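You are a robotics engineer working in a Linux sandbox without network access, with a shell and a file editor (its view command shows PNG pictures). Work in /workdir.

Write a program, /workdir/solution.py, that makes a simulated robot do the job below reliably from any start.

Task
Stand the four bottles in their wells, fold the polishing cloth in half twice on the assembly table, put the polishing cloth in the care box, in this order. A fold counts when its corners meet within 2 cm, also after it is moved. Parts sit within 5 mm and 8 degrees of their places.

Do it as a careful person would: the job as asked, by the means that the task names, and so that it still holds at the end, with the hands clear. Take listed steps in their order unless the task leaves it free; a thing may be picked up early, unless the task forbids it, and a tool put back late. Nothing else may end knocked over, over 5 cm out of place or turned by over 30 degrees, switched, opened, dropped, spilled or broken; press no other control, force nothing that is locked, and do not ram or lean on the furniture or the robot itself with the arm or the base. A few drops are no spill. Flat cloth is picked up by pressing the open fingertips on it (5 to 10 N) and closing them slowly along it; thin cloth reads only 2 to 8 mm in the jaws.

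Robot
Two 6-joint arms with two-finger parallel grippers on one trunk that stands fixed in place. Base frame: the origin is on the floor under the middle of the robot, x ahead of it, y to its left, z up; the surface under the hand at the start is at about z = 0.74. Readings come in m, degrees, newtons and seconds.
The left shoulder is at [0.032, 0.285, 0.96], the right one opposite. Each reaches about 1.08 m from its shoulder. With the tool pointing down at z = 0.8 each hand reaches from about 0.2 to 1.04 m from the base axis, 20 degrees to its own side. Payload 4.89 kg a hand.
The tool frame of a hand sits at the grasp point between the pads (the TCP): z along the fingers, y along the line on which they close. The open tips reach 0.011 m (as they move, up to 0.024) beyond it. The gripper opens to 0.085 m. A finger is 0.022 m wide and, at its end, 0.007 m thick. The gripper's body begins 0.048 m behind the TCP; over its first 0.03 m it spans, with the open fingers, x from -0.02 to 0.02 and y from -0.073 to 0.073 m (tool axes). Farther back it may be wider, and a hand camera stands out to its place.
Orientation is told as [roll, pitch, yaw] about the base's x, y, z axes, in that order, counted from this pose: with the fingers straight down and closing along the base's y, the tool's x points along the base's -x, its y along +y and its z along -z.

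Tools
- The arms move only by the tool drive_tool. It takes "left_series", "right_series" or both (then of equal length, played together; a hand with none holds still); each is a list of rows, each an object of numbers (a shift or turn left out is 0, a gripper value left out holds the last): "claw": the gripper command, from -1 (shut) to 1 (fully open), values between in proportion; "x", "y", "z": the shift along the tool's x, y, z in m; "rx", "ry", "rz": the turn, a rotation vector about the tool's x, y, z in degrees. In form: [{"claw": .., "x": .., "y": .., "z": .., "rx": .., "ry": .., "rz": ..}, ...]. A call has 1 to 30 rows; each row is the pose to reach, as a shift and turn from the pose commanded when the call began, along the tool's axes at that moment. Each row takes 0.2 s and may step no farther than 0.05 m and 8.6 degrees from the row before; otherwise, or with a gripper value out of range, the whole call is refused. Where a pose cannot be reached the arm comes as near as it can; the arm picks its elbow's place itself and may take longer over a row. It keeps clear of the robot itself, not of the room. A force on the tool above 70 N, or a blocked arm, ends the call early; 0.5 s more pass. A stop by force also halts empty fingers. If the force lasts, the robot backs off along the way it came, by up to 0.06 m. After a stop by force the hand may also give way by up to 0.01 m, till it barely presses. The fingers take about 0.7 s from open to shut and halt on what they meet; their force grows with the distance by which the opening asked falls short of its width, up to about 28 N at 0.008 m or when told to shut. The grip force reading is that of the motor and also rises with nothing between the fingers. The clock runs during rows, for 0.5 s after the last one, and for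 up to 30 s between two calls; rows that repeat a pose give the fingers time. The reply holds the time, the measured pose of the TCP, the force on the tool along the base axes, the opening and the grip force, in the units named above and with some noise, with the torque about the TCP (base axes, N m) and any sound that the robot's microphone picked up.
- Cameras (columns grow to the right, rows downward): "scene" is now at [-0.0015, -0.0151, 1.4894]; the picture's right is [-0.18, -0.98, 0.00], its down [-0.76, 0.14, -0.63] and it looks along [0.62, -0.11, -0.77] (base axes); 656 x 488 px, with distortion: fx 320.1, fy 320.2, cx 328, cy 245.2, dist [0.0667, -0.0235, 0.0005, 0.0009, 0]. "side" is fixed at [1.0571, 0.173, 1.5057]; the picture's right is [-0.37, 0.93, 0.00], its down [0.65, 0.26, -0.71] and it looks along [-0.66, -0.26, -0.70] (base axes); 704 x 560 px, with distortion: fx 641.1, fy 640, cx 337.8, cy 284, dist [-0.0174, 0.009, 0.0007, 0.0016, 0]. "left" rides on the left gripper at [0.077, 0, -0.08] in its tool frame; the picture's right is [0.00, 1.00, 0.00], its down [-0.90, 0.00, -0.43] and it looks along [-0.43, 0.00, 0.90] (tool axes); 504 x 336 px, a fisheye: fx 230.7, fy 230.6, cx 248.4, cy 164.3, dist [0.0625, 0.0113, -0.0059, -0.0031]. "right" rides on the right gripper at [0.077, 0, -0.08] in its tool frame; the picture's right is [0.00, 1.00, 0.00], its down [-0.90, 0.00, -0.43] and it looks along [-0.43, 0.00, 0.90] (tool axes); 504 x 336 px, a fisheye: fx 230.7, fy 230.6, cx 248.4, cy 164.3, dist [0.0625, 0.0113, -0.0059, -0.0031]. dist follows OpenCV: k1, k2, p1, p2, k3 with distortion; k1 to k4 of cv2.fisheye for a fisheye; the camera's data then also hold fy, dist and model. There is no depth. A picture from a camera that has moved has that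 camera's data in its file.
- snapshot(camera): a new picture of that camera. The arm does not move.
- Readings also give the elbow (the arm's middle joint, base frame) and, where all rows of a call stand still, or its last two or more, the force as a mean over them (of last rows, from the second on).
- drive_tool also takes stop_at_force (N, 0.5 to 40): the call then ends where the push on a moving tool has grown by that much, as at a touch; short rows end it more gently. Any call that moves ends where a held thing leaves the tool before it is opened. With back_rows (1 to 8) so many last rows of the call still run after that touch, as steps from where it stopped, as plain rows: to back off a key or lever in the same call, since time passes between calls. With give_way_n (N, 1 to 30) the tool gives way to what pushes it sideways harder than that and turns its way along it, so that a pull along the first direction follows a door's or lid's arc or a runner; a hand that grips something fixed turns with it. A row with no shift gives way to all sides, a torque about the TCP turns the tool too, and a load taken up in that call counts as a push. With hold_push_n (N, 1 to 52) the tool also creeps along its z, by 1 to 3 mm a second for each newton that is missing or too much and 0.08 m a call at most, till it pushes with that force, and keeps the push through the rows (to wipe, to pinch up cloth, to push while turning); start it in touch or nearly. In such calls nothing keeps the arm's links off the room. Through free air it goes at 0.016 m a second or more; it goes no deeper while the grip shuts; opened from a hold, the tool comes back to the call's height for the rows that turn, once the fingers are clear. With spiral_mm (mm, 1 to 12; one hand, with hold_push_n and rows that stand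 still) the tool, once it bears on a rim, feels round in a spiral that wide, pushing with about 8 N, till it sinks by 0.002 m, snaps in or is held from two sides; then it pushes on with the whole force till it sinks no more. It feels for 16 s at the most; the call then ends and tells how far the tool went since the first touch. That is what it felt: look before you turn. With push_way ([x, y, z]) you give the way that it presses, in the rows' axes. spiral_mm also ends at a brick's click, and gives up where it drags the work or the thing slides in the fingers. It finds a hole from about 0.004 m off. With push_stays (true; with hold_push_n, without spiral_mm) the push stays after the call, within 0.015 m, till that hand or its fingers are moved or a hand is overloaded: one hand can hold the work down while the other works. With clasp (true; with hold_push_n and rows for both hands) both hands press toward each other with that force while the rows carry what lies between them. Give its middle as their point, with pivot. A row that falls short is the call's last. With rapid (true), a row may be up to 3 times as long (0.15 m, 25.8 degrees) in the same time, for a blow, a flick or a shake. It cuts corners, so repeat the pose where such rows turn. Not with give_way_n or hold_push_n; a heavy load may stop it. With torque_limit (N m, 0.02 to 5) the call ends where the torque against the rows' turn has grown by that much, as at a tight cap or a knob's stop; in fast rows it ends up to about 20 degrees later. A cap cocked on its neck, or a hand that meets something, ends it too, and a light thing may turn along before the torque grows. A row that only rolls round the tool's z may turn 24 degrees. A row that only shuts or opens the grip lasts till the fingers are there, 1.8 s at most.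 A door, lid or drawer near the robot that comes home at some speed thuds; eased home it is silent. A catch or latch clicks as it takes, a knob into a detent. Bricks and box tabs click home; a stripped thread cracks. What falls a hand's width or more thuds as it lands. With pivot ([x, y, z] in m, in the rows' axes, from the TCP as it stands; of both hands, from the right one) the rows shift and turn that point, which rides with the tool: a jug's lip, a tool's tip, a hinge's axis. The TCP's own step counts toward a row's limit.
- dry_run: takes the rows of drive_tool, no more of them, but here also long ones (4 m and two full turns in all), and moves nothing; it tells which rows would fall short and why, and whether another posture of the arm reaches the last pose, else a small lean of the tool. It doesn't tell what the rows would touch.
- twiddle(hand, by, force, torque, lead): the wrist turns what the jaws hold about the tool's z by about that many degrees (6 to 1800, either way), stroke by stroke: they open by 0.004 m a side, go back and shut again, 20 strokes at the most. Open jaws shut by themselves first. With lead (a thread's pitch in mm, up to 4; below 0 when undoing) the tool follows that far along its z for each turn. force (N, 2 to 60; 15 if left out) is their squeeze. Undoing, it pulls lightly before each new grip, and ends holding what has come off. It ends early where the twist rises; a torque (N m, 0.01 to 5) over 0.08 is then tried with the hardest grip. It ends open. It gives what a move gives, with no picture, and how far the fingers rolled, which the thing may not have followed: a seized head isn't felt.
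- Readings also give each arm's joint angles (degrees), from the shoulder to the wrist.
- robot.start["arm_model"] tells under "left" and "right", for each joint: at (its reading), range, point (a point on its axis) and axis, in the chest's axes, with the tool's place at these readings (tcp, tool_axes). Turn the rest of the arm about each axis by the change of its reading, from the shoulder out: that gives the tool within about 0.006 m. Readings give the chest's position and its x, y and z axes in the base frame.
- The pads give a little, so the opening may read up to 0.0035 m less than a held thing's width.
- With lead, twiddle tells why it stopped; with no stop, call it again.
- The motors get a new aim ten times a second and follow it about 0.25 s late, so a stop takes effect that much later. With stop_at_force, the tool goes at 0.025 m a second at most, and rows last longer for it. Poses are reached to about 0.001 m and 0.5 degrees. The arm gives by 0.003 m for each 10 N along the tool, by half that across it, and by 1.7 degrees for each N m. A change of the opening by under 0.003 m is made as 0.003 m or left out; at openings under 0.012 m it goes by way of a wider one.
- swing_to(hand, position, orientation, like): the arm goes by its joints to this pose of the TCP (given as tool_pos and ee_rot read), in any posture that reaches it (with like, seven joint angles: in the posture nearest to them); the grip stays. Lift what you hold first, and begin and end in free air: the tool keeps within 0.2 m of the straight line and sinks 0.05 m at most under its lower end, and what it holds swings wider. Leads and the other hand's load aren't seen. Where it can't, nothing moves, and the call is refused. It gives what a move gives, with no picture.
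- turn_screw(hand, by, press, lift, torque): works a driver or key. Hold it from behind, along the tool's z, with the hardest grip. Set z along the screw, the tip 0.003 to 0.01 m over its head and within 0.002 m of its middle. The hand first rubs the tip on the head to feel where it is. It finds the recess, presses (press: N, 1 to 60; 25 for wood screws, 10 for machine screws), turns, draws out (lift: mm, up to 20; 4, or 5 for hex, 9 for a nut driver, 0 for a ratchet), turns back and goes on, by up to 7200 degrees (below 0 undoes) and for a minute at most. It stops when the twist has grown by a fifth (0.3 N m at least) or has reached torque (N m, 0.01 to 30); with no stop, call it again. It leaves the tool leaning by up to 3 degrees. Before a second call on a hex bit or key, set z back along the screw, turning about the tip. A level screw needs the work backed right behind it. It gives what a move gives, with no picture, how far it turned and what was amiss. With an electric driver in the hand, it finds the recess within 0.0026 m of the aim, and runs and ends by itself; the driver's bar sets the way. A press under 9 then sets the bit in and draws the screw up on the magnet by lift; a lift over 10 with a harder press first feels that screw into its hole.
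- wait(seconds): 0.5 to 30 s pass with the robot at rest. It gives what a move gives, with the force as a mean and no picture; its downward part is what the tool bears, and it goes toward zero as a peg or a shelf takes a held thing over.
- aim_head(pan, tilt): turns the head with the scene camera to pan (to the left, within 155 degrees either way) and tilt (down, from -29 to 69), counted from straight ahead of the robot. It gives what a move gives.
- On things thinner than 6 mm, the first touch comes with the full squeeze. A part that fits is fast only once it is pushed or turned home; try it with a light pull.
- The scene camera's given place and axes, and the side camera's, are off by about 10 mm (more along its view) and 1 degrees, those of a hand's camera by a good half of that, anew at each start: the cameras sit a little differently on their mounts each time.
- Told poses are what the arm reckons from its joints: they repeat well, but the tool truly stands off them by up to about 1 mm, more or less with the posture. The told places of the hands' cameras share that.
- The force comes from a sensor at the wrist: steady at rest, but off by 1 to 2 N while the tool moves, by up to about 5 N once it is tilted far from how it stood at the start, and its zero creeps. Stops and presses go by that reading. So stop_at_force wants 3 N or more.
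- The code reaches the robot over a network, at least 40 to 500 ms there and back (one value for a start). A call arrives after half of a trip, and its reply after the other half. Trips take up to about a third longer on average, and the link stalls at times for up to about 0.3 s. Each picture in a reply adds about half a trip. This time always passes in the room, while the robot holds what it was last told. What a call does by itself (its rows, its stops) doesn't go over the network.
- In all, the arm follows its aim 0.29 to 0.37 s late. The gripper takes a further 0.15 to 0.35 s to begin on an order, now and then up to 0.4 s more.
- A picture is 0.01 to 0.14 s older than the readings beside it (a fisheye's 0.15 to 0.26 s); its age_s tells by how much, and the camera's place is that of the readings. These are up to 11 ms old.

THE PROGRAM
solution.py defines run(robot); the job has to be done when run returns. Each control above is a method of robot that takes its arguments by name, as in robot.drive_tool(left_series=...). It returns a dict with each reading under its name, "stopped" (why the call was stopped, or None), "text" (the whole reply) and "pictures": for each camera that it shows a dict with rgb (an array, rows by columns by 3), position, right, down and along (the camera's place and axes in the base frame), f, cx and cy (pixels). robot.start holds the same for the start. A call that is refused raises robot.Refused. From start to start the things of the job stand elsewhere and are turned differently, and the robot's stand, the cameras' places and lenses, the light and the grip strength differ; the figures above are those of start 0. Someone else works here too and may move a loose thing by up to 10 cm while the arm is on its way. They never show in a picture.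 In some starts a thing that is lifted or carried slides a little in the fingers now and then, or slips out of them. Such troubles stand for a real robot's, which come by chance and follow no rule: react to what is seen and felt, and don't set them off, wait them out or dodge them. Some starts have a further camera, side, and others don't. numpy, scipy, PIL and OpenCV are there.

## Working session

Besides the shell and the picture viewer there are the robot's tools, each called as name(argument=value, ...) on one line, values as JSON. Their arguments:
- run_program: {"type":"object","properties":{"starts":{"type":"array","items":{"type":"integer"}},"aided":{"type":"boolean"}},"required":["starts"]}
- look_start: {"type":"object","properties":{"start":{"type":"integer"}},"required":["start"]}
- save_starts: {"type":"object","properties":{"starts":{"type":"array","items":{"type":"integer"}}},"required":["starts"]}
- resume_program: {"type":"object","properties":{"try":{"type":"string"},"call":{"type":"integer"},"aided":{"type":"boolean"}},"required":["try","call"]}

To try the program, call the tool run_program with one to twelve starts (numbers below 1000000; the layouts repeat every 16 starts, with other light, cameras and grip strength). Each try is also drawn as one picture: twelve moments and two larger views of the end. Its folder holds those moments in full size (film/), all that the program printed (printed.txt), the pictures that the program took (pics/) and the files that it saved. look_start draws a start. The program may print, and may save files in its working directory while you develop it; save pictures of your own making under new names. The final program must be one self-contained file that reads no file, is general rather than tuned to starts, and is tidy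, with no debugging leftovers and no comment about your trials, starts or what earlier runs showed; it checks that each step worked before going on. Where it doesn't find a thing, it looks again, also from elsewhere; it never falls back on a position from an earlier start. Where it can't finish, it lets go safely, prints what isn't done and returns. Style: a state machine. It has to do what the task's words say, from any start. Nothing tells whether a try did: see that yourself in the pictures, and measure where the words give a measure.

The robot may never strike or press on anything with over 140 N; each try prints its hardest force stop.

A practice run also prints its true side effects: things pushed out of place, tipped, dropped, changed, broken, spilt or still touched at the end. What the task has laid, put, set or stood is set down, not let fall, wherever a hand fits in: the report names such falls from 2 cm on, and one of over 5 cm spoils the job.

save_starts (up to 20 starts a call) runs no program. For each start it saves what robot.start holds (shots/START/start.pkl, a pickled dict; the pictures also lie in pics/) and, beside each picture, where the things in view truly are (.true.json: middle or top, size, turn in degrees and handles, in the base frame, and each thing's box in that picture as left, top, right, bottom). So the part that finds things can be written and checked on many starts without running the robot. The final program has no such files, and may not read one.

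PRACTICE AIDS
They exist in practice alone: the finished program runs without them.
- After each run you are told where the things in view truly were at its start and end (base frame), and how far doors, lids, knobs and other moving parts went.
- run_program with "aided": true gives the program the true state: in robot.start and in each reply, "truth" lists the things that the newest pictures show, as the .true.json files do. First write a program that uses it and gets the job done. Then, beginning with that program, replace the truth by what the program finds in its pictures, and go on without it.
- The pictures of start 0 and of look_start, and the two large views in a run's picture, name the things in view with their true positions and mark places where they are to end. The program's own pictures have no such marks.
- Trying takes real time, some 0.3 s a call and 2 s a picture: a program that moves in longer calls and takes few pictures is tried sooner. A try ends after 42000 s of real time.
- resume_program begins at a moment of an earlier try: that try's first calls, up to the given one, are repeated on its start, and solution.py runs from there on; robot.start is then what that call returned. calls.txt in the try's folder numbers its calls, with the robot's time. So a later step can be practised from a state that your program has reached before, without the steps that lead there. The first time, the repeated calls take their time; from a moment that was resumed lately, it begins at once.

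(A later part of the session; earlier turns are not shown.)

```bash
cd /workdir && cut -c1-200 runs/054_start37/printed.txt | grep -v "play {}" | grep -v "hold pic\|stop_at_force': 5" | head -250
```

```text
[    0 real, t   0.0, call 0, pic 0] calibrate 
[   35 real, t   8.2, call 4, pic 2] survey 
   box [ 0.586  -0.4857  0.    ] -0.2 | cleaner [ 0.5781 -0.3131  0.8127] t0 m0.81 | sealer [ 0.434  -0.2581  0.8042] t0 m0.59 | polish [ 0.3716 -0.2807  0.7965] t0 m0.61 | filler [ 0.2374 -0.1802  0.
[   77 real, t  14.8, call 10, pic 5] choose_bottle 
    cleaner slant 0 merit 0.041 w 0.072 [ 0.5781 -0.3131  0.8367] [ 0.  0. 60.]
[   78 real, t  14.8, call 10, pic 5] take_bottle cleaner
[  150 real, t  34.3, call 17, pic 7] insert_bottle cleaner
[  215 real, t  47.4, call 25, pic 9] check_well 
     m0.91
[  216 real, t  47.4, call 26, pic 10] choose_bottle cleaner
    sealer slant 0 merit 0.041 w 0.063 [ 0.434  -0.2581  0.8207] [ 0.  0. 60.]
[  217 real, t  47.4, call 26, pic 10] take_bottle sealer
[  230 real, t  51.3, call 28, pic 11] survey 
   box [ 0.5861 -0.4857  0.    ] -0.2 | cleaner [ 0.5855 -0.462   0.8168] t0 m0.87 | sealer [ 0.4341 -0.2582  0.8045] t0 m0.59 | polish [ 0.3718 -0.2809  0.7968] t0 m0.67 | filler [ 0.4441 -0.3244  0.
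[  269 real, t  59.4, call 34, pic 14] choose_bottle sealer
    sealer slant 0 merit 0.041 w 0.063 [ 0.4341 -0.2582  0.821 ] [ 0.  0. 60.]
[  270 real, t  59.4, call 34, pic 14] take_bottle sealer
[  357 real, t  79.7, call 41, pic 16] insert_bottle sealer
[  430 real, t  92.5, call 49, pic 18] check_well 
     m0.86
[  432 real, t  92.5, call 50, pic 19] choose_bottle sealer
    polish slant 0 merit 0.041 w 0.056 [ 0.3718 -0.2809  0.8078] [ 0.  0. 60.]
[  433 real, t  92.5, call 50, pic 19] take_bottle polish
[  488 real, t 104.6, call 57, pic 21] insert_bottle polish
[  565 real, t 118.2, call 65, pic 23] check_well 
     m0.81
[  567 real, t 118.2, call 66, pic 24] choose_bottle polish
    filler slant 0 merit 0.041 w 0.050 [ 0.4441 -0.3244  0.8083] [ 0.  0. 60.]
[  567 real, t 118.2, call 66, pic 24] take_bottle filler
[  623 real, t 130.3, call 73, pic 26] insert_bottle filler
[  704 real, t 146.2, call 81, pic 28] check_well 
     m0.66
[  706 real, t 146.2, call 82, pic 29] choose_bottle filler
[  706 real, t 146.2, call 82, pic 29] find_cloth 
[  719 real, t 150.3, call 85, pic 31] inspect_cloth 
    seen None area 0.0172 CLOTH (543 27 4) (476 -54 2) (394 66 4) (550 -104 11) open 0.20 top 0.823
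[  738 real, t 154.5, call 88, pic 33] spread_cloth 
    pinch call 95 pic 35 l(398 47 24)F(-1.7 1.4 7.7)w3.5 r(536 -91 24)F(-2.2 -1.1 9.0)w2.9 CLOTH (543 27 3) (476 -54 2) (395 68 6) (552 -101 12) open 0.19 top 0.824
    carry call 96 pic 35 l(276 41 351)F(0.1 -0.3 -0.5)w3.5 r(274 -152 350)F(-0.3 0.0 -0.3)w2.9 CLOTH (234 -193 70) (233 74 85) (276 61 333) (274 -172 337) open 0.16 top 1.114
      play {'stop_at_force': 3} l(276 71 351)F(0.0 -0.9 0.4)w3.5 r(274 -182 350)F(-0.1 0.6 0.0)w2.9 stopped in row 9 (right hand): the force on the tool changed by as muc
    carry call 98 pic 35 l(631 71 33)F(-0.1 -0.8 0.3)w3.5 r(630 -180 33)F(-0.7 0.5 -0.3)w2.9 CLOTH (365 -221 3) (364 101 3) (630 92 16) (630 -200 19) open 0.81 top 0.796
    release call 100 pic 35  CLOTH (363 -221 3) (361 100 3) (675 108 3) (671 -209 3) open 1.00 top 0.748
[  987 real, t 176.5, call 100, pic 35] inspect_cloth 
    seen ('(367 -218) (673 -207) (678 109) (364 99)', array([307., 317., 314., 317.])) area 0.0974 CLOTH (363 -221 3) (361 100 3) (675 108 3) (671 -209 3) open 1.00 top 0.748
[  996 real, t 179.3, call 103, pic 37] first_fold 
    pinch call 109 pic 39 l(668 63 27)F(-2.7 -1.2 7.6)w4.8 r(668 -162 27)F(-3.0 0.7 8.7)w4.5 CLOTH (373 -218 3) (375 101 3) (677 93 17) (682 -187 20) open 0.94 top 0.765
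    carry call 110 pic 39 l(531 62 141)F(0.3 -1.5 0.0)w4.8 r(533 -162 142)F(-0.1 1.0 -0.5)w4.5 CLOTH (373 -218 3) (375 101 3) (538 94 129) (535 -194 133) open 0.57 top 0.873
    carry call 113 pic 41 l(416 64 58)F(-0.1 -1.1 0.1)w4.8 r(418 -159 58)F(-0.3 0.6 -0.1)w4.5 CLOTH (373 -218 3) (375 101 3) (426 94 45) (428 -188 50) open 0.48 top 0.794
    carry call 114 pic 41 l(408 63 32)F(1.5 -0.9 5.6)w4.8 r(409 -159 32)F(1.3 0.8 6.5)w4.5 CLOTH (362 -215 3) (374 96 3) (405 92 29) (422 -185 25) open 0.47 top 0.771
  ==  c2-c1 [-3.  9. 13.] c3-c0 [-16.  19.   7.] max 25 CLOTH (359 -216 3) (374 99 3) (371 108 16) (343 -197 10) open 0.54 top 0.762
    lower [array([375., 101.]), array([ 375., -216.])]
    VIEW 1 (0, 0.15, 0) pic 43
  == fold1 c2-c1 [-3.  9. 13.] c3-c0 [-16.  19.   7.] max 25 CLOTH (359 -216 3) (374 99 3) (371 108 16) (343 -197 10) open 0.54 top 0.762
[ 1357 real, t 204.8, call 119, pic 43] inspect_cloth 
    seen None area 0.0514 CLOTH (359 -216 3) (374 99 3) (371 108 16) (343 -197 10) open 0.54 top 0.762
[ 1370 real, t 207.3, call 122, pic 45] drag_cloth 
      play {'stop_at_force': 3} l(394 78 31)F(-0.3 0.1 2.2)w30.4 stopped in row 16 (left hand): the force on the tool changed by as muc
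    carry call 127 pic 45 l(536 -47 480)F(0.7 1.1 1.4)w0.0 CLOTH (416 -3 3) (433 99 15) (432 -14 8) (468 73 2) open 0.20 top 0.813
drag_cloth: stopped in row 16 (left hand): the held thing left the tool; the commanded pose is now the measured one
[ 1517 real, t 224.4, call 127, pic 45] recover 
[ 1517 real, t 224.4, call 127, pic 45] free_hands 
[ 1526 real, t 225.5, call 128, pic 45] put_cloth_down 
[ 1534 real, t 227.3, call 129, pic 45] find_cloth 
[ 1553 real, t 230.7, call 132, pic 47] inspect_cloth 
    seen None area 0.0169 CLOTH (416 -3 3) (433 99 15) (432 -14 8) (468 73 2) open 0.20 top 0.813
[ 1574 real, t 234.9, call 135, pic 49] spread_cloth 
[ 1574 real, t 234.9, call 135, pic 49] drag_cloth 
    pinch call 141 pic 50 l(453 90 24)F(-2.1 0.6 6.9)w3.2 CLOTH (416 -3 3) (437 98 24) (432 -14 8) (472 75 3) open 0.19 top 0.813
    carry call 142 pic 50 l(710 -199 480)F(0.1 1.0 0.4)w3.2 CLOTH (765 -147 218) (698 -192 467) (717 -175 258) (837 -258 99) open 0.15 top 1.233
    carry call 143 pic 50 l(470 217 35)F(0.6 -0.2 0.2)w2.9 CLOTH (565 116 3) (451 219 35) (557 36 4) (756 -77 10) open 0.49 top 0.781
    release call 145 pic 50  CLOTH (565 116 3) (451 220 8) (556 36 3) (756 -77 10) open 0.52 top 0.773
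[ 1789 real, t 260.6, call 145, pic 50] inspect_cloth 
    seen None area 0.0493 CLOTH (565 116 3) (451 220 8) (556 36 3) (756 -77 10) open 0.52 top 0.772
[ 1816 real, t 266.6, call 151, pic 54] spread_cloth 
    pinch call 159 pic 56 l(501 38 29)F(1.0 -2.7 9.1)w6.1 r(746 -59 24)F(-3.2 -1.9 6.1)w3.2 CLOTH (565 116 3) (452 223 9) (544 50 4) (759 -72 4) open 0.50 top 0.770
    carry call 160 pic 56 l(274 74 353)F(0.0 -0.7 -0.4)w5.6 r(274 -185 347)F(0.1 0.5 -0.4)w3.2 CLOTH (251 -134 53) (239 126 148) (270 47 290) (274 -205 327) open 0.18 top 1.085
      play {'stop_at_force': 3} l(275 86 351)F(-0.5 -3.0 -0.1)w5.6 r(274 -196 348)F(-0.7 2.2 -0.4)w3.2 stopped in row 5 (right hand): the force on the tool changed by as muc
    carry call 162 pic 56 l(632 85 37)F(-1.3 -4.2 2.4)w5.6 r(630 -197 32)F(-1.0 3.6 0.3)w3.2 CLOTH (364 -143 3) (478 157 3) (602 58 7) (630 -217 13) open 0.68 top 0.770
    release call 164 pic 56  CLOTH (366 -144 3) (478 157 3) (593 59 9) (685 -163 15) open 0.70 top 0.782
[ 2092 real, t 291.8, call 164, pic 56] inspect_cloth 
    seen None area 0.0679 CLOTH (366 -144 3) (478 157 3) (593 59 9) (685 -163 15) open 0.70 top 0.782
[ 2105 real, t 294.5, call 167, pic 58] spread_cloth 
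    pinch call 174 pic 60 l(489 138 27)F(-2.7 -3.9 7.4)w5.1 r(384 -132 27)F(-0.1 4.0 6.6)w4.5 CLOTH (372 -139 22) (482 155 13) (590 65 8) (670 -173 17) open 0.63 top 0.780
    carry call 175 pic 60 l(275 88 349)F(0.0 -2.2 -0.5)w4.5 r(276 -198 352)F(-0.5 1.9 -0.8)w4.0 CLOTH (275 -213 347) (276 105 335) (314 96 43) (314 -199 50) open 0.13 top 1.087
      play {'stop_at_force': 3} l(275 91 350)F(-0.3 -1.7 -0.1)w4.5 r(276 -202 350)F(-0.5 1.3 -0.4)w4.0 stopped in row 3 (left hand): the force on the tool changed by as much
    carry call 177 pic 60 l(629 91 35)F(-3.0 -3.1 10.9)w3.2 r(631 -202 34)F(-1.2 2.1 1.4)w4.0 CLOTH (630 -217 30) (629 98 5) (362 112 3) (363 -211 3) open 0.87 top 0.770
    release call 179 pic 60  CLOTH (683 -194 10) (677 87 9) (361 112 3) (364 -211 3) open 0.95 top 0.771
[ 2346 real, t 316.3, call 179, pic 60] inspect_cloth 
    seen None area 0.0918 CLOTH (683 -194 10) (677 87 9) (361 112 3) (364 -211 3) open 0.95 top 0.771
[ 2363 real, t 319.1, call 182, pic 62] drag_cloth 
[ 2390 real, t 326.6, call 185, pic 63] inspect_cloth 
    seen ('(367 -207) (688 -190) (681 87) (365 113)', array([321., 278., 318., 320.])) area 0.0922 CLOTH (683 -194 10) (677 87 9) (361 112 3) (364 -211 3) open 0.95 top 0.771
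[ 2410 real, t 331.1, call 188, pic 65] drag_cloth 
[ 2436 real, t 338.5, call 191, pic 66] inspect_cloth 
    seen ('(367 -208) (688 -192) (681 87) (366 113)', array([322., 279., 317., 320.])) area 0.0921 CLOTH (683 -194 10) (677 87 9) (361 112 3) (364 -211 3) open 0.95 top 0.771
[ 2454 real, t 343.0, call 194, pic 68] drag_cloth 
    pinch call 201 pic 69 l(664 76 26)F(0.2 0.2 8.7)w4.0 CLOTH (682 -207 4) (677 86 15) (373 116 3) (361 -206 3) open 0.95 top 0.755
    carry call 202 pic 69 l(710 -200 478)F(0.3 0.8 0.3)w3.5 CLOTH (717 -187 181) (731 -199 474) (787 -237 182) (676 -252 33) open 0.15 top 1.214
    carry call 203 pic 69 l(470 218 36)F(0.4 -1.4 2.3)w3.5 CLOTH (647 26 8) (482 230 22) (648 32 10) (559 -102 3) open 0.39 top 0.786
    release call 205 pic 69  CLOTH (647 26 8) (461 241 20) (648 32 10) (559 -102 3) open 0.39 top 0.785
[ 2712 real, t 369.6, call 205, pic 69] inspect_cloth 
    seen None area 0.0370 CLOTH (647 26 8) (461 241 20) (648 32 10) (559 -102 3) open 0.39 top 0.785
[ 2738 real, t 375.6, call 211, pic 73] spread_cloth 
[ 2738 real, t 375.6, call 211, pic 73] drag_cloth 
    pinch call 219 pic 74 l(572 -88 30)F(-2.8 -0.1 10.7)w10.9 CLOTH (649 26 7) (453 229 20) (649 32 9) (562 -103 2) open 0.37 top 0.787
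    carry call 220 pic 74 l(710 -200 478)F(0.0 0.9 0.9)w7.2 CLOTH (802 -196 307) (711 -185 105) (721 -165 181) (752 -225 427) open 0.14 top 1.221
    carry call 221 pic 74 l(471 217 40)F(1.9 -5.4 15.1)w7.7 CLOTH (560 235 4) (600 44 2) (559 72 9) (518 232 28) open 0.40 top 0.784
    release call 223 pic 74  CLOTH (562 234 4) (600 45 2) (559 72 9) (468 312 3) open 0.44 top 0.785
[ 2985 real, t 406.3, call 223, pic 74] inspect_cloth 
    seen None area 0.0416 CLOTH (562 234 4) (600 45 2) (559 72 9) (468 312 3) open 0.44 top 0.779
[ 3015 real, t 414.8, call 229, pic 78] spread_cloth 
    pinch call 236 pic 80 l(473 295 27)F(-0.8 -0.3 8.4)w4.5 r(643 58 30)F(-1.4 -1.2 10.1)w8.0 CLOTH (561 234 3) (598 55 2) (559 72 13) (470 312 15) open 0.40 top 0.785
    carry call 237 pic 80 l(275 88 350)F(0.3 -0.5 0.2)w4.0 r(275 -198 351)F(-0.1 0.2 -0.8)w6.1 CLOTH (248 14 43) (313 -192 164) (250 -147 272) (275 105 338) open 0.19 top 1.083
      play {'stop_at_force': 3} l(275 100 349)F(-0.1 -1.5 0.1)w4.0 r(275 -210 351)F(-0.1 1.4 -0.5)w6.1 
    carry call 239 pic 80 l(630 100 31)F(-0.3 -1.1 0.5)w4.0 r(631 -211 36)F(-2.2 1.4 3.8)w6.1 CLOTH (355 4 3) (469 -235 3) (575 -177 23) (630 117 20) open 0.70 top 0.772
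    release call 241 pic 80  CLOTH (355 4 3) (469 -234 3) (568 -184 3) (652 109 8) open 0.76 top 0.770
[ 3240 real, t 437.5, call 241, pic 80] inspect_cloth 
    seen None area 0.0736 CLOTH (355 4 3) (469 -234 3) (568 -184 3) (652 109 9) open 0.76 top 0.770
[ 3252 real, t 440.5, call 244, pic 82] spread_cloth 
    pinch call 254 pic 84 l(641 93 24)F(-0.9 0.2 7.7)w4.8 r(650 -209 30)F(-0.1 0.6 2.3)w9.6 CLOTH (355 3 3) (480 -232 3) (568 -184 12) (651 108 11) open 0.73 top 0.769
    carry call 255 pic 84 l(275 93 347)F(0.0 -0.7 0.6)w4.8 r(274 -203 354)F(-0.5 -0.1 -0.8)w6.4 CLOTH (223 10 61) (285 -183 191) (260 -180 284) (275 110 333) open 0.23 top 1.088
      play {'stop_at_force': 3} l(275 100 350)F(-0.2 -1.5 -0.2)w4.8 r(275 -210 351)F(-0.3 1.3 -0.8)w6.4 
    carry call 257 pic 84 l(630 101 31)F(0.4 -0.5 0.3)w4.8 r(631 -210 35)F(-2.2 0.2 2.8)w6.4 CLOTH (352 0 3) (481 -202 3) (575 -184 10) (629 118 17) open 0.68 top 0.773
    release call 259 pic 84  CLOTH (352 0 3) (481 -202 3) (569 -186 8) (653 105 4) open 0.72 top 0.778
[ 3497 real, t 465.9, call 259, pic 84] inspect_cloth 
    seen None area 0.0695 CLOTH (352 0 3) (481 -202 3) (569 -186 8) (653 105 4) open 0.72 top 0.778
[ 3506 real, t 468.1, call 262, pic 86] drag_cloth 
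    pinch call 268 pic 87 l(481 -231 32)F(0.3 -0.2 2.0)w7.2 CLOTH (353 -5 3) (479 -202 3) (565 -186 3) (652 105 4) open 0.71 top 0.770
    carry call 269 pic 87 l(596 -216 478)F(-0.1 0.0 1.5)w0.0 CLOTH (369 -245 16) (473 -308 19) (398 -261 15) (553 -202 7) open 0.26 top 0.827
drag_cloth: stopped in row 15 (left hand): the held thing left the tool; the commanded pose is now the measured one
[ 3633 real, t 486.7, call 269, pic 87] recover 
[ 3633 real, t 486.7, call 269, pic 87] free_hands 
[ 3647 real, t 487.8, call 270, pic 87] put_cloth_down 
[ 3654 real, t 489.5, call 271, pic 87] find_cloth 
[ 3667 real, t 493.0, call 274, pic 89] inspect_cloth 
    seen None area 0.0230 CLOTH (369 -246 16) (472 -308 19) (398 -261 15) (553 -202 7) open 0.26 top 0.814
[ 3682 real, t 497.0, call 277, pic 91] drag_cloth 
    pinch call 283 pic 92 l(385 -236 34)F(-0.1 -0.6 0.6)w4.0 CLOTH (369 -246 12) (460 -302 19) (392 -245 10) (554 -203 5) open 0.26 top 0.813
    carry call 284 pic 92 l(710 -199 480)F(0.0 0.3 0.8)w4.0 CLOTH (707 -222 464) (745 -164 208) (745 -238 41) (752 -234 185) open 0.13 top 1.216
    carry call 285 pic 92 l(470 216 36)F(0.7 -1.4 2.5)w4.0 CLOTH (463 198 17) (510 122 3) (673 -111 3) (606 -6 8) open 0.60 top 0.767
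    release call 287 pic 92  CLOTH (443 259 18) (510 121 3) (673 -111 3) (606 -6 8) open 0.62 top 0.767
[ 3912 real, t 524.1, call 287, pic 92] inspect_cloth 
    seen None area 0.0579 CLOTH (443 259 18) (510 121 3) (673 -111 3) (606 -6 8) open 0.62 top 0.767
[ 3945 real, t 531.7, call 293, pic 96] spread_cloth 
    pinch call 301 pic 98 l(455 92 30)F(0.2 -0.4 10.0)w4.0 r(668 -92 27)F(-1.2 1.2 4.2)w4.5 CLOTH (433 239 23) (500 123 4) (676 -111 15) (604 -7 10) open 0.56 top 0.769
    carry call 302 pic 98 l(275 83 352)F(0.6 -0.9 -0.6)w3.5 r(274 -194 348)F(-0.4 0.6 -0.5)w4.5 CLOTH (286 127 141) (273 93 247) (273 -215 336) (315 -111 62) open 0.19 top 1.076
      play {'stop_at_force': 3} l(275 92 351)F(-0.4 -2.7 0.2)w3.5 r(274 -203 350)F(-0.5 2.2 0.1)w4.5 stopped in row 4 (left hand): the force on the tool changed by as much
    carry call 304 pic 98 l(630 93 37)F(-3.8 -3.3 11.3)w3.5 r(628 -204 31)F(-1.2 3.4 0.6)w4.5 CLOTH (497 193 6) (569 92 23) (627 -224 18) (368 -98 3) open 0.70 top 0.763
    release call 306 pic 98  CLOTH (488 195 7) (549 95 14) (644 -192 24) (371 -100 3) open 0.72 top 0.771
[ 4290 real, t 558.4, call 306, pic 98] inspect_cloth 
    seen None area 0.0696 CLOTH (488 195 7) (549 95 14) (644 -192 24) (371 -100 3) open 0.72 top 0.771
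[ 4312 real, t 563.1, call 312, pic 102] spread_cloth 
    pinch call 319 pic 104 l(497 177 26)F(-5.2 -5.1 8.8)w6.1 r(389 -92 27)F(1.3 4.0 6.3)w4.0 CLOTH (492 185 23) (549 94 14) (630 -198 25) (370 -99 2) open 0.65 top 0.771
    carry call 320 pic 104 l(276 88 348)F(0.0 -3.3 0.3)w4.0 r(274 -197 350)F(-0.6 2.7 -1.1)w3.5 CLOTH (275 97 345) (304 91 45) (305 -226 49) (274 -217 322) open 0.13 top 1.085
      play {'stop_at_force': 3} l(275 89 349)F(-0.1 -4.9 0.1)w4.0 r(275 -201 350)F(-0.8 4.5 -0.6)w3.5 stopped in row 3 (right hand): the force on the tool changed by as muc
    carry call 322 pic 104 l(629 90 32)F(-0.3 -5.1 2.0)w4.0 r(630 -199 34)F(-3.0 4.5 5.6)w3.5 CLOTH (628 100 29) (361 84 7) (366 -238 3) (630 -218 7) open 0.85 top 0.769
    release call 324 pic 104  CLOTH (680 71 8) (361 84 7) (367 -238 3) (683 -192 10) open 0.91 top 0.767
[ 4546 real, t 585.0, call 324, pic 104] inspect_cloth 
    seen ('(371 -235) (689 -190) (673 73) (361 86)', array([321., 263., 312., 321.])) area 0.0891 CLOTH (680 72 8) (361 84 7) (367 -238 3) (683 -192 10) open 0.91 top 0.767
[ 4561 real, t 587.1, call 327, pic 106] drag_cloth 
    pinch call 333 pic 107 l(663 66 24)F(0.0 -1.3 9.0)w3.5 CLOTH (677 71 13) (363 85 7) (366 -237 3) (683 -192 10) open 0.91 top 0.771
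    carry call 334 pic 107 l(708 -201 477)F(0.2 1.1 0.6)w3.2 CLOTH (726 -199 475) (762 -253 183) (689 -295 39) (716 -284 202) open 0.11 top 1.216
    carry call 335 pic 107 l(470 220 36)F(0.3 -0.8 0.3)w2.9 CLOTH (480 230 27) (651 58 3) (554 -211 3) (655 25 9) open 0.47 top 0.776
    release call 337 pic 107  CLOTH (444 235 21) (651 58 3) (554 -211 3) (655 25 9) open 0.47 top 0.769
[ 4762 real, t 611.8, call 337, pic 107] inspect_cloth 
    seen None area 0.0431 CLOTH (444 235 21) (651 58 3) (554 -211 3) (655 25 9) open 0.47 top 0.769
[ 4799 real, t 617.8, call 343, pic 111] spread_cloth 
    pinch call 350 pic 113 l(448 214 24)F(-2.0 1.0 10.1)w3.2 r(635 53 29)F(0.2 -2.4 8.8)w4.5 CLOTH (445 235 24) (654 55 6) (572 -202 3) (652 46 2) open 0.44 top 0.773
    carry call 351 pic 113 l(274 67 347)F(-0.3 -0.1 -0.2)w3.2 r(275 -175 352)F(-0.2 0.2 -0.8)w2.4 CLOTH (274 87 347) (274 -192 320) (228 -187 11) (229 95 99) open 0.19 top 1.096
      play {'stop_at_force': 3} l(275 86 349)F(-0.2 -3.3 0.0)w3.2 r(275 -194 351)F(-0.9 3.0 -0.1)w2.4 stopped in row 7 (left hand): the force on the tool changed by as much
    carry call 353 pic 113 l(629 86 32)F(-0.1 -3.3 0.0)w3.2 r(629 -195 31)F(-1.1 3.0 0.2)w2.4 CLOTH (630 107 32) (629 -216 3) (321 -201 4) (361 116 3) open 0.92 top 0.781
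    release call 355 pic 113  CLOTH (644 118 6) (638 -192 7) (321 -201 4) (359 116 3) open 0.95 top 0.765
[ 5045 real, t 642.1, call 355, pic 113] inspect_cloth 
    seen None area 0.0914 CLOTH (644 118 6) (638 -192 7) (321 -201 4) (359 116 3) open 0.95 top 0.765
[ 5056 real, t 644.1, call 358, pic 115] spread_cloth 
    pinch call 365 pic 117 l(634 104 24)F(-1.8 0.8 11.0)w5.1 r(626 -177 27)F(-0.3 0.9 6.3)w5.1 CLOTH (642 117 3) (639 -190 16) (335 -207 3) (352 112 3) open 0.90 top 0.768
    carry call 366 pic 117 l(274 82 348)F(0.1 -0.4 -0.1)w4.8 r(275 -192 352)F(-0.4 0.1 -0.5)w4.8 CLOTH (273 97 328) (275 -210 339) (301 -204 42) (239 99 70) open 0.17 top 1.081
      play {'stop_at_force': 3} l(274 90 349)F(0.0 -1.8 0.1)w4.8 r(275 -200 351)F(-1.0 1.1 -0.4)w4.8 stopped in row 4 (left hand): the force on the tool changed by as much
    carry call 368 pic 117 l(630 90 33)F(-0.6 -1.9 0.2)w4.8 r(630 -201 32)F(-1.4 1.8 0.2)w4.8 CLOTH (630 106 14) (630 -219 19) (341 -209 3) (349 112 3) open 0.93 top 0.767
    release call 370 pic 117  CLOTH (650 103 3) (654 -212 3) (341 -209 3) (348 111 3) open 0.97 top 0.762
[ 5268 real, t 667.0, call 370, pic 117] inspect_cloth 
    seen ('(343 -206) (658 -208) (652 103) (350 112)', array([315., 312., 302., 319.])) area 0.0943 CLOTH (650 103 3) (654 -212 3) (341 -209 3) (348 111 3) open 0.97 top 0.762
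[ 5277 real, t 669.1, call 373, pic 119] first_fold 
    pinch call 379 pic 121 l(638 56 26)F(-0.3 0.8 8.9)w8.0 r(642 -164 27)F(-3.4 -1.3 9.1)w4.5 CLOTH (654 96 8) (660 -197 15) (355 -216 3) (352 103 3) open 0.96 top 0.762
    carry call 380 pic 121 l(507 66 142)F(0.2 -1.0 0.0)w4.5 r(508 -157 141)F(-0.4 -0.4 -0.3)w4.5 CLOTH (517 108 121) (526 -190 129) (355 -215 3) (353 104 3) open 0.58 top 0.876
    carry call 383 pic 123 l(397 66 57)F(0.5 -0.7 0.6)w4.5 r(399 -160 57)F(-0.2 0.2 -0.1)w4.0 CLOTH (405 109 36) (416 -194 45) (355 -215 3) (353 104 3) open 0.50 top 0.793
    carry call 384 pic 123 l(389 67 33)F(2.2 -1.8 7.8)w4.5 r(391 -159 32)F(0.5 -0.6 5.6)w4.0 CLOTH (391 111 12) (409 -191 18) (346 -212 3) (345 93 3) open 0.48 top 0.766
  ==  c0-c3 [-18.   3.   5.] c1-c2 [-25.  11.   9.] max 27 CLOTH (324 101 8) (316 -201 12) (341 -212 3) (342 98 3) open 0.51 top 0.762
    lower [array([355., 104.]), array([ 357., -215.])]
    VIEW 1 (0, 0.15, 0) pic 125
  == fold1 c0-c3 [-18.   3.   5.] c1-c2 [-25.  11.   9.] max 27 CLOTH (324 101 8) (316 -201 12) (341 -212 3) (342 98 3) open 0.51 top 0.762
[ 5519 real, t 690.5, call 389, pic 125] inspect_cloth 
    seen ('(318 -192) (486 -221) (489 95) (325 103)', array([171., 316., 164., 295.])) area 0.0498 CLOTH (324 101 8) (316 -201 12) (341 -212 3) (342 98 3) open 0.51 top 0.762
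[ 5530 real, t 693.0, call 392, pic 127] drag_cloth 
      play {'stop_at_force': 3} l(356 76 31)F(-0.1 -0.2 1.7)w30.4 stopped in row 16 (left hand): the force on the tool changed by as muc
    carry call 398 pic 127 l(708 -199 480)F(0.5 0.9 0.2)w4.5 CLOTH (690 -197 446) (773 -186 221) (769 -293 95) (852 -194 248) open 0.13 top 1.223
    carry call 399 pic 127 l(469 217 35)F(0.4 -0.5 0.6)w4.5 CLOTH (433 217 20) (588 60 3) (696 -125 12) (686 125 5) open 0.46 top 0.785
    release call 401 pic 127  CLOTH (451 250 20) (588 60 3) (697 -125 12) (687 125 5) open 0.46 top 0.785
[ 5755 real, t 720.1, call 401, pic 127] inspect_cloth 
    seen None area 0.0424 CLOTH (451 250 20) (588 60 3) (697 -125 12) (687 125 5) open 0.46 top 0.785
[ 5775 real, t 726.2, call 407, pic 131] spread_cloth 
    pinch call 413 pic 133 l(465 229 24)F(-2.3 -0.3 9.4)w4.8 r(673 121 26)F(-1.5 0.4 7.6)w5.6 CLOTH (453 248 24) (588 60 3) (697 -125 12) (690 125 8) open 0.44 top 0.785
    carry call 414 pic 133 l(274 59 349)F(0.1 -0.4 0.1)w4.8 r(275 -169 349)F(-0.4 0.4 -0.3)w5.1 CLOTH (275 80 349) (227 80 79) (287 -173 43) (275 -184 331) open 0.19 top 1.089
      play {'stop_at_force': 3} l(274 89 349)F(-0.6 -2.2 0.2)w4.8 r(275 -197 349)F(-1.0 1.6 -0.6)w5.1 stopped in row 9 (left hand): the force on the tool changed by as much
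    carry call 416 pic 133 l(629 87 32)F(-0.2 -1.4 0.7)w4.8 r(631 -198 34)F(-0.6 1.4 -0.1)w5.1 CLOTH (630 108 32) (379 114 14) (342 -201 3) (631 -213 16) open 0.87 top 0.772
    release call 418 pic 133  CLOTH (678 84 11) (379 114 14) (341 -200 3) (654 -206 3) open 0.91 top 0.767
[ 6023 real, t 750.0, call 418, pic 133] inspect_cloth 
    seen None area 0.0884 CLOTH (678 84 11) (379 114 14) (341 -200 3) (654 -206 3) open 0.91 top 0.767
[ 6034 real, t 752.0, call 421, pic 135] spread_cloth 
    pinch call 427 pic 137 l(661 75 24)F(-0.8 0.1 7.3)w4.5 r(643 -192 26)F(-1.8 -1.4 7.5)w5.6 CLOTH (678 82 21) (377 111 14) (349 -205 3) (655 -204 13) open 0.89 top 0.765
    carry call 428 pic 137 l(274 76 350)F(0.5 -0.7 0.2)w4.0 r(275 -186 351)F(-0.6 -0.2 -0.5)w5.6 CLOTH (275 95 347) (245 103 84) (287 -193 41) (275 -203 335) open 0.16 top 1.090
      play {'stop_at_force': 3} l(275 91 350)F(-0.2 -1.8 0.0)w4.0 r(276 -201 351)F(-0.6 0.8 -0.4)w5.1 stopped in row 5 (right hand): the force on the tool changed by as muc
    carry call 430 pic 137 l(631 90 33)F(-0.5 -1.8 0.1)w4.0 r(630 -202 33)F(-0.9 1.3 0.4)w5.1 CLOTH (632 110 30) (358 110 3) (341 -209 3) (630 -218 18) open 0.91 top 0.774
    release call 432 pic 137  CLOTH (669 92 5) (358 110 3) (341 -209 3) (652 -213 6) open 0.96 top 0.754
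[ 6222 real, t 773.5, call 432, pic 137] inspect_cloth 
    seen None area 0.0933 CLOTH (669 92 5) (358 110 3) (341 -209 3) (652 -213 6) open 0.96 top 0.754
[ 6243 real, t 776.2, call 435, pic 139] drag_cloth 
    pinch call 442 pic 140 l(641 -201 26)F(-1.1 -1.0 6.0)w3.5 CLOTH (669 95 4) (354 105 3) (351 -216 3) (650 -212 20) open 0.96 top 0.760
    carry call 443 pic 140 l(710 -198 482)F(0.6 1.0 0.9)w3.5 CLOTH (783 -285 195) (644 -163 35) (777 -189 182) (719 -208 487) open 0.19 top 1.227
    carry call 444 pic 140 l(470 215 35)F(0.4 -0.7 1.2)w3.5 CLOTH (646 29 19) (670 -112 3) (541 -52 9) (483 210 29) open 0.58 top 0.774
    release call 446 pic 140  CLOTH (647 27 18) (670 -112 3) (541 -52 9) (448 239 41) open 0.58 top 0.781
[ 6571 real, t 805.1, call 446, pic 140] inspect_cloth 
    seen None area 0.0561 CLOTH (647 27 18) (670 -112 3) (541 -52 9) (448 239 41) open 0.58 top 0.781
[ 6626 real, t 815.8, call 453, pic 144] spread_cloth 
    pinch call 460 pic 146 l(466 212 27)F(-2.6 -0.9 8.8)w4.8 r(473 -70 29)F(-2.7 1.8 10.6)w2.9 CLOTH (645 36 22) (663 -112 3) (536 -53 29) (461 239 32) open 0.54 top 0.774
    carry call 461 pic 146 l(274 84 350)F(0.2 -1.1 -0.1)w4.5 r(274 -195 351)F(-0.2 0.7 -0.5)w2.4 CLOTH (222 63 73) (247 -251 114) (311 -148 355) (272 112 354) open 0.19 top 1.095
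      play {'stop_at_force': 3} l(275 93 351)F(-0.1 -3.0 -0.4)w4.5 r(275 -204 350)F(-0.7 2.5 -0.2)w2.4 stopped in row 4 (left hand): the force on the tool changed by as much
    carry call 463 pic 146 l(630 92 33)F(-0.8 -3.5 2.1)w4.5 r(631 -203 34)F(-1.1 2.9 0.0)w2.4 CLOTH (380 73 5) (406 -247 6) (676 -176 32) (628 120 37) open 0.85 top 0.777
    release call 465 pic 146  CLOTH (381 73 5) (406 -247 6) (720 -212 4) (696 92 6) open 0.99 top 0.747
[ 6988 real, t 838.8, call 465, pic 146] inspect_cloth 
    seen ('(407 -246) (722 -210) (699 95) (382 74)', array([317., 306., 318., 321.])) area 0.0969 CLOTH (381 73 5) (406 -247 6) (720 -212 4) (696 92 6) open 0.99 top 0.747
[ 7006 real, t 843.5, call 471, pic 150] first_fold 
    pinch call 477 pic 152 l(688 47 26)F(-3.2 -0.5 11.3)w4.0 r(704 -166 27)F(-2.0 -0.1 6.6)w3.5 CLOTH (390 78 6) (414 -244 5) (715 -204 15) (701 85 3) open 0.97 top 0.755
    carry call 478 pic 152 l(552 43 140)F(0.3 -1.2 0.4)w4.0 r(569 -177 142)F(-0.2 0.7 -0.5)w3.2 CLOTH (390 78 6) (414 -244 5) (572 -220 124) (565 78 110) open 0.56 top 0.869
    carry call 481 pic 154 l(434 43 57)F(0.6 -3.9 0.8)w4.0 r(452 -183 58)F(-0.8 3.1 0.4)w3.2 CLOTH (390 78 6) (414 -244 5) (455 -226 38) (447 79 28) open 0.48 top 0.785
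    carry call 482 pic 154 l(426 43 32)F(1.8 -4.4 5.3)w4.0 r(444 -184 35)F(1.1 2.0 10.5)w3.2 CLOTH (390 78 5) (409 -235 6) (453 -226 19) (439 78 13) open 0.48 top 0.763
  ==  c3-c0 [ 2. 10.  5.] c1-c2 [ 28. -16.   1.] max 32 CLOTH (388 79 4) (404 -239 5) (376 -223 4) (390 89 9) open 0.54 top 0.758
    lower [array([390.,  78.]), array([ 414., -243.])]
    VIEW 1 (0, 0.15, 0) pic 156
  == fold1 c3-c0 [ 2. 10.  5.] c1-c2 [ 28. -16.   1.] max 32 CLOTH (388 79 4) (404 -239 5) (376 -223 4) (390 89 9) open 0.54 top 0.758
[ 7249 real, t 865.1, call 487, pic 156] inspect_cloth 
    seen None area 0.0519 CLOTH (388 79 4) (404 -239 5) (376 -223 4) (390 89 9) open 0.54 top 0.758
[ 7266 real, t 867.8, call 490, pic 158] drag_cloth 
      play {'stop_at_force': 3} l(415 62 31)F(-0.1 -0.1 2.6)w29.6 stopped in row 16 (left hand): the force on the tool changed by as muc
    carry call 495 pic 158 l(710 -197 480)F(0.5 1.2 1.4)w0.3 CLOTH (388 81 4) (403 -237 5) (375 -221 4) (390 93 8) open 0.54 top 0.759
drag_cloth: the cloth has left the fingers
[ 7451 real, t 890.6, call 495, pic 158] finish 
[ 7451 real, t 890.6, call 495, pic 158] free_hands 
[ 7458 real, t 891.7, call 496, pic 158] put_cloth_down 
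Not done: the cloth is not folded twice; the cloth is not in the care box
```

```bash
cd /workdir && cat dev/vc.py; ls runs/054_start37 | head -20; grep -n "play {}" runs/054_start37/printed.txt | sed -n 1,12p | cut -c1-200; python3 dev/vc.py 4 054_start37:38 054_start37:39 054_start37:40 054_start37:41 054_start37:42 054_start37:43 054_start34:44 054_start34:45 054_start34:46 054_start34:47 054_start37:153 054_start37:154
```

```text
import sys; sys.path.insert(0,'/workdir/dev')
from data import *
S=lib(); ims=[]
for a in sys.argv[2:]:
    run,n=a.split(':'); run=glob.glob(f'/workdir/runs/{run}*')[0].split('/')[-1]
    sh,t,l=rshot(S,run,int(n)); c=tr(t,'polishing cloth'); C=np.array(c['own_corners'])
    z=C[:,2].mean(); g=S.Grid((np.array(c['centre'])+C.mean(0))/2,0.135,0.0005)
    im=S.sample(sh.rgb,sh.lens.project(g.points(z))); im=np.clip(im*1.5,0,255).astype(np.uint8)[...,::-1].copy()
    for i,p in enumerate(C):
        q=sh.lens.on_level(sh.lens.project(p),z); u=tuple(int(round(v)) for v in g.uv(q)); cv2.circle(im,u,2,(0,0,255),-1)
    im=im[::-1,::-1].copy(); cv2.putText(im,a,(10,30),0,0.8,(0,255,255),2); ims.append(im)
show(ims,int(sys.argv[1]),541)
calls.txt
film
film.png
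p001_left.pkl
p002_right.pkl
p003_right.pkl
p004_right.pkl
p005_right.pkl
p006_right.pkl
p007_right.pkl
p008_right.pkl
p009_right.pkl
p010_right.pkl
p011_right.pkl
p012_right.pkl
p013_right.pkl
p014_right.pkl
p015_right.pkl
p016_right.pkl
p017_right.pkl
54:      play {} l(399 47 38)F(0.0 -0.5 0.5)w46.4 r(536 -91 37)F(-0.3 0.1 0.2)w46.1 
55:      play {} l(399 47 22)F(-0.3 -0.3 0.8)w46.4 r(535 -91 22)F(-0.5 -0.6 1.6)w46.1 
56:      play {} l(399 47 22)F(0.2 -0.3 3.0)w46.4 r(536 -91 22)F(-1.0 -1.1 5.5)w46.1 
57:      play {} l(398 47 24)F(-1.7 1.4 7.7)w3.5 r(536 -91 24)F(-2.2 -1.1 9.0)w2.9 
66:      play {} l(668 64 38)F(-0.5 -0.6 0.2)w36.5 r(667 -163 38)F(-0.4 -0.5 -0.1)w36.0 
67:      play {} l(668 63 25)F(-1.0 0.1 7.2)w36.8 r(668 -163 25)F(-1.1 -0.5 6.8)w36.5 
68:      play {} l(668 63 27)F(-2.7 -1.2 7.6)w4.8 r(668 -162 27)F(-3.0 0.7 8.7)w4.5 
81:      play {} l(536 -47 480)F(0.7 1.1 1.4)w0.0 stopped in row 16 (left hand): the held thing left the tool; the comma
92:      play {} l(454 90 37)F(0.0 -0.7 0.1)w46.4 
93:      play {} l(454 89 22)F(-0.2 0.8 3.6)w46.4 
94:      play {} l(453 90 24)F(-2.1 0.6 6.9)w3.2 
102:      play {} l(500 39 36)F(-0.3 0.0 0.5)w46.1 r(745 -59 39)F(-0.4 -0.4 0.2)w46.1 
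```

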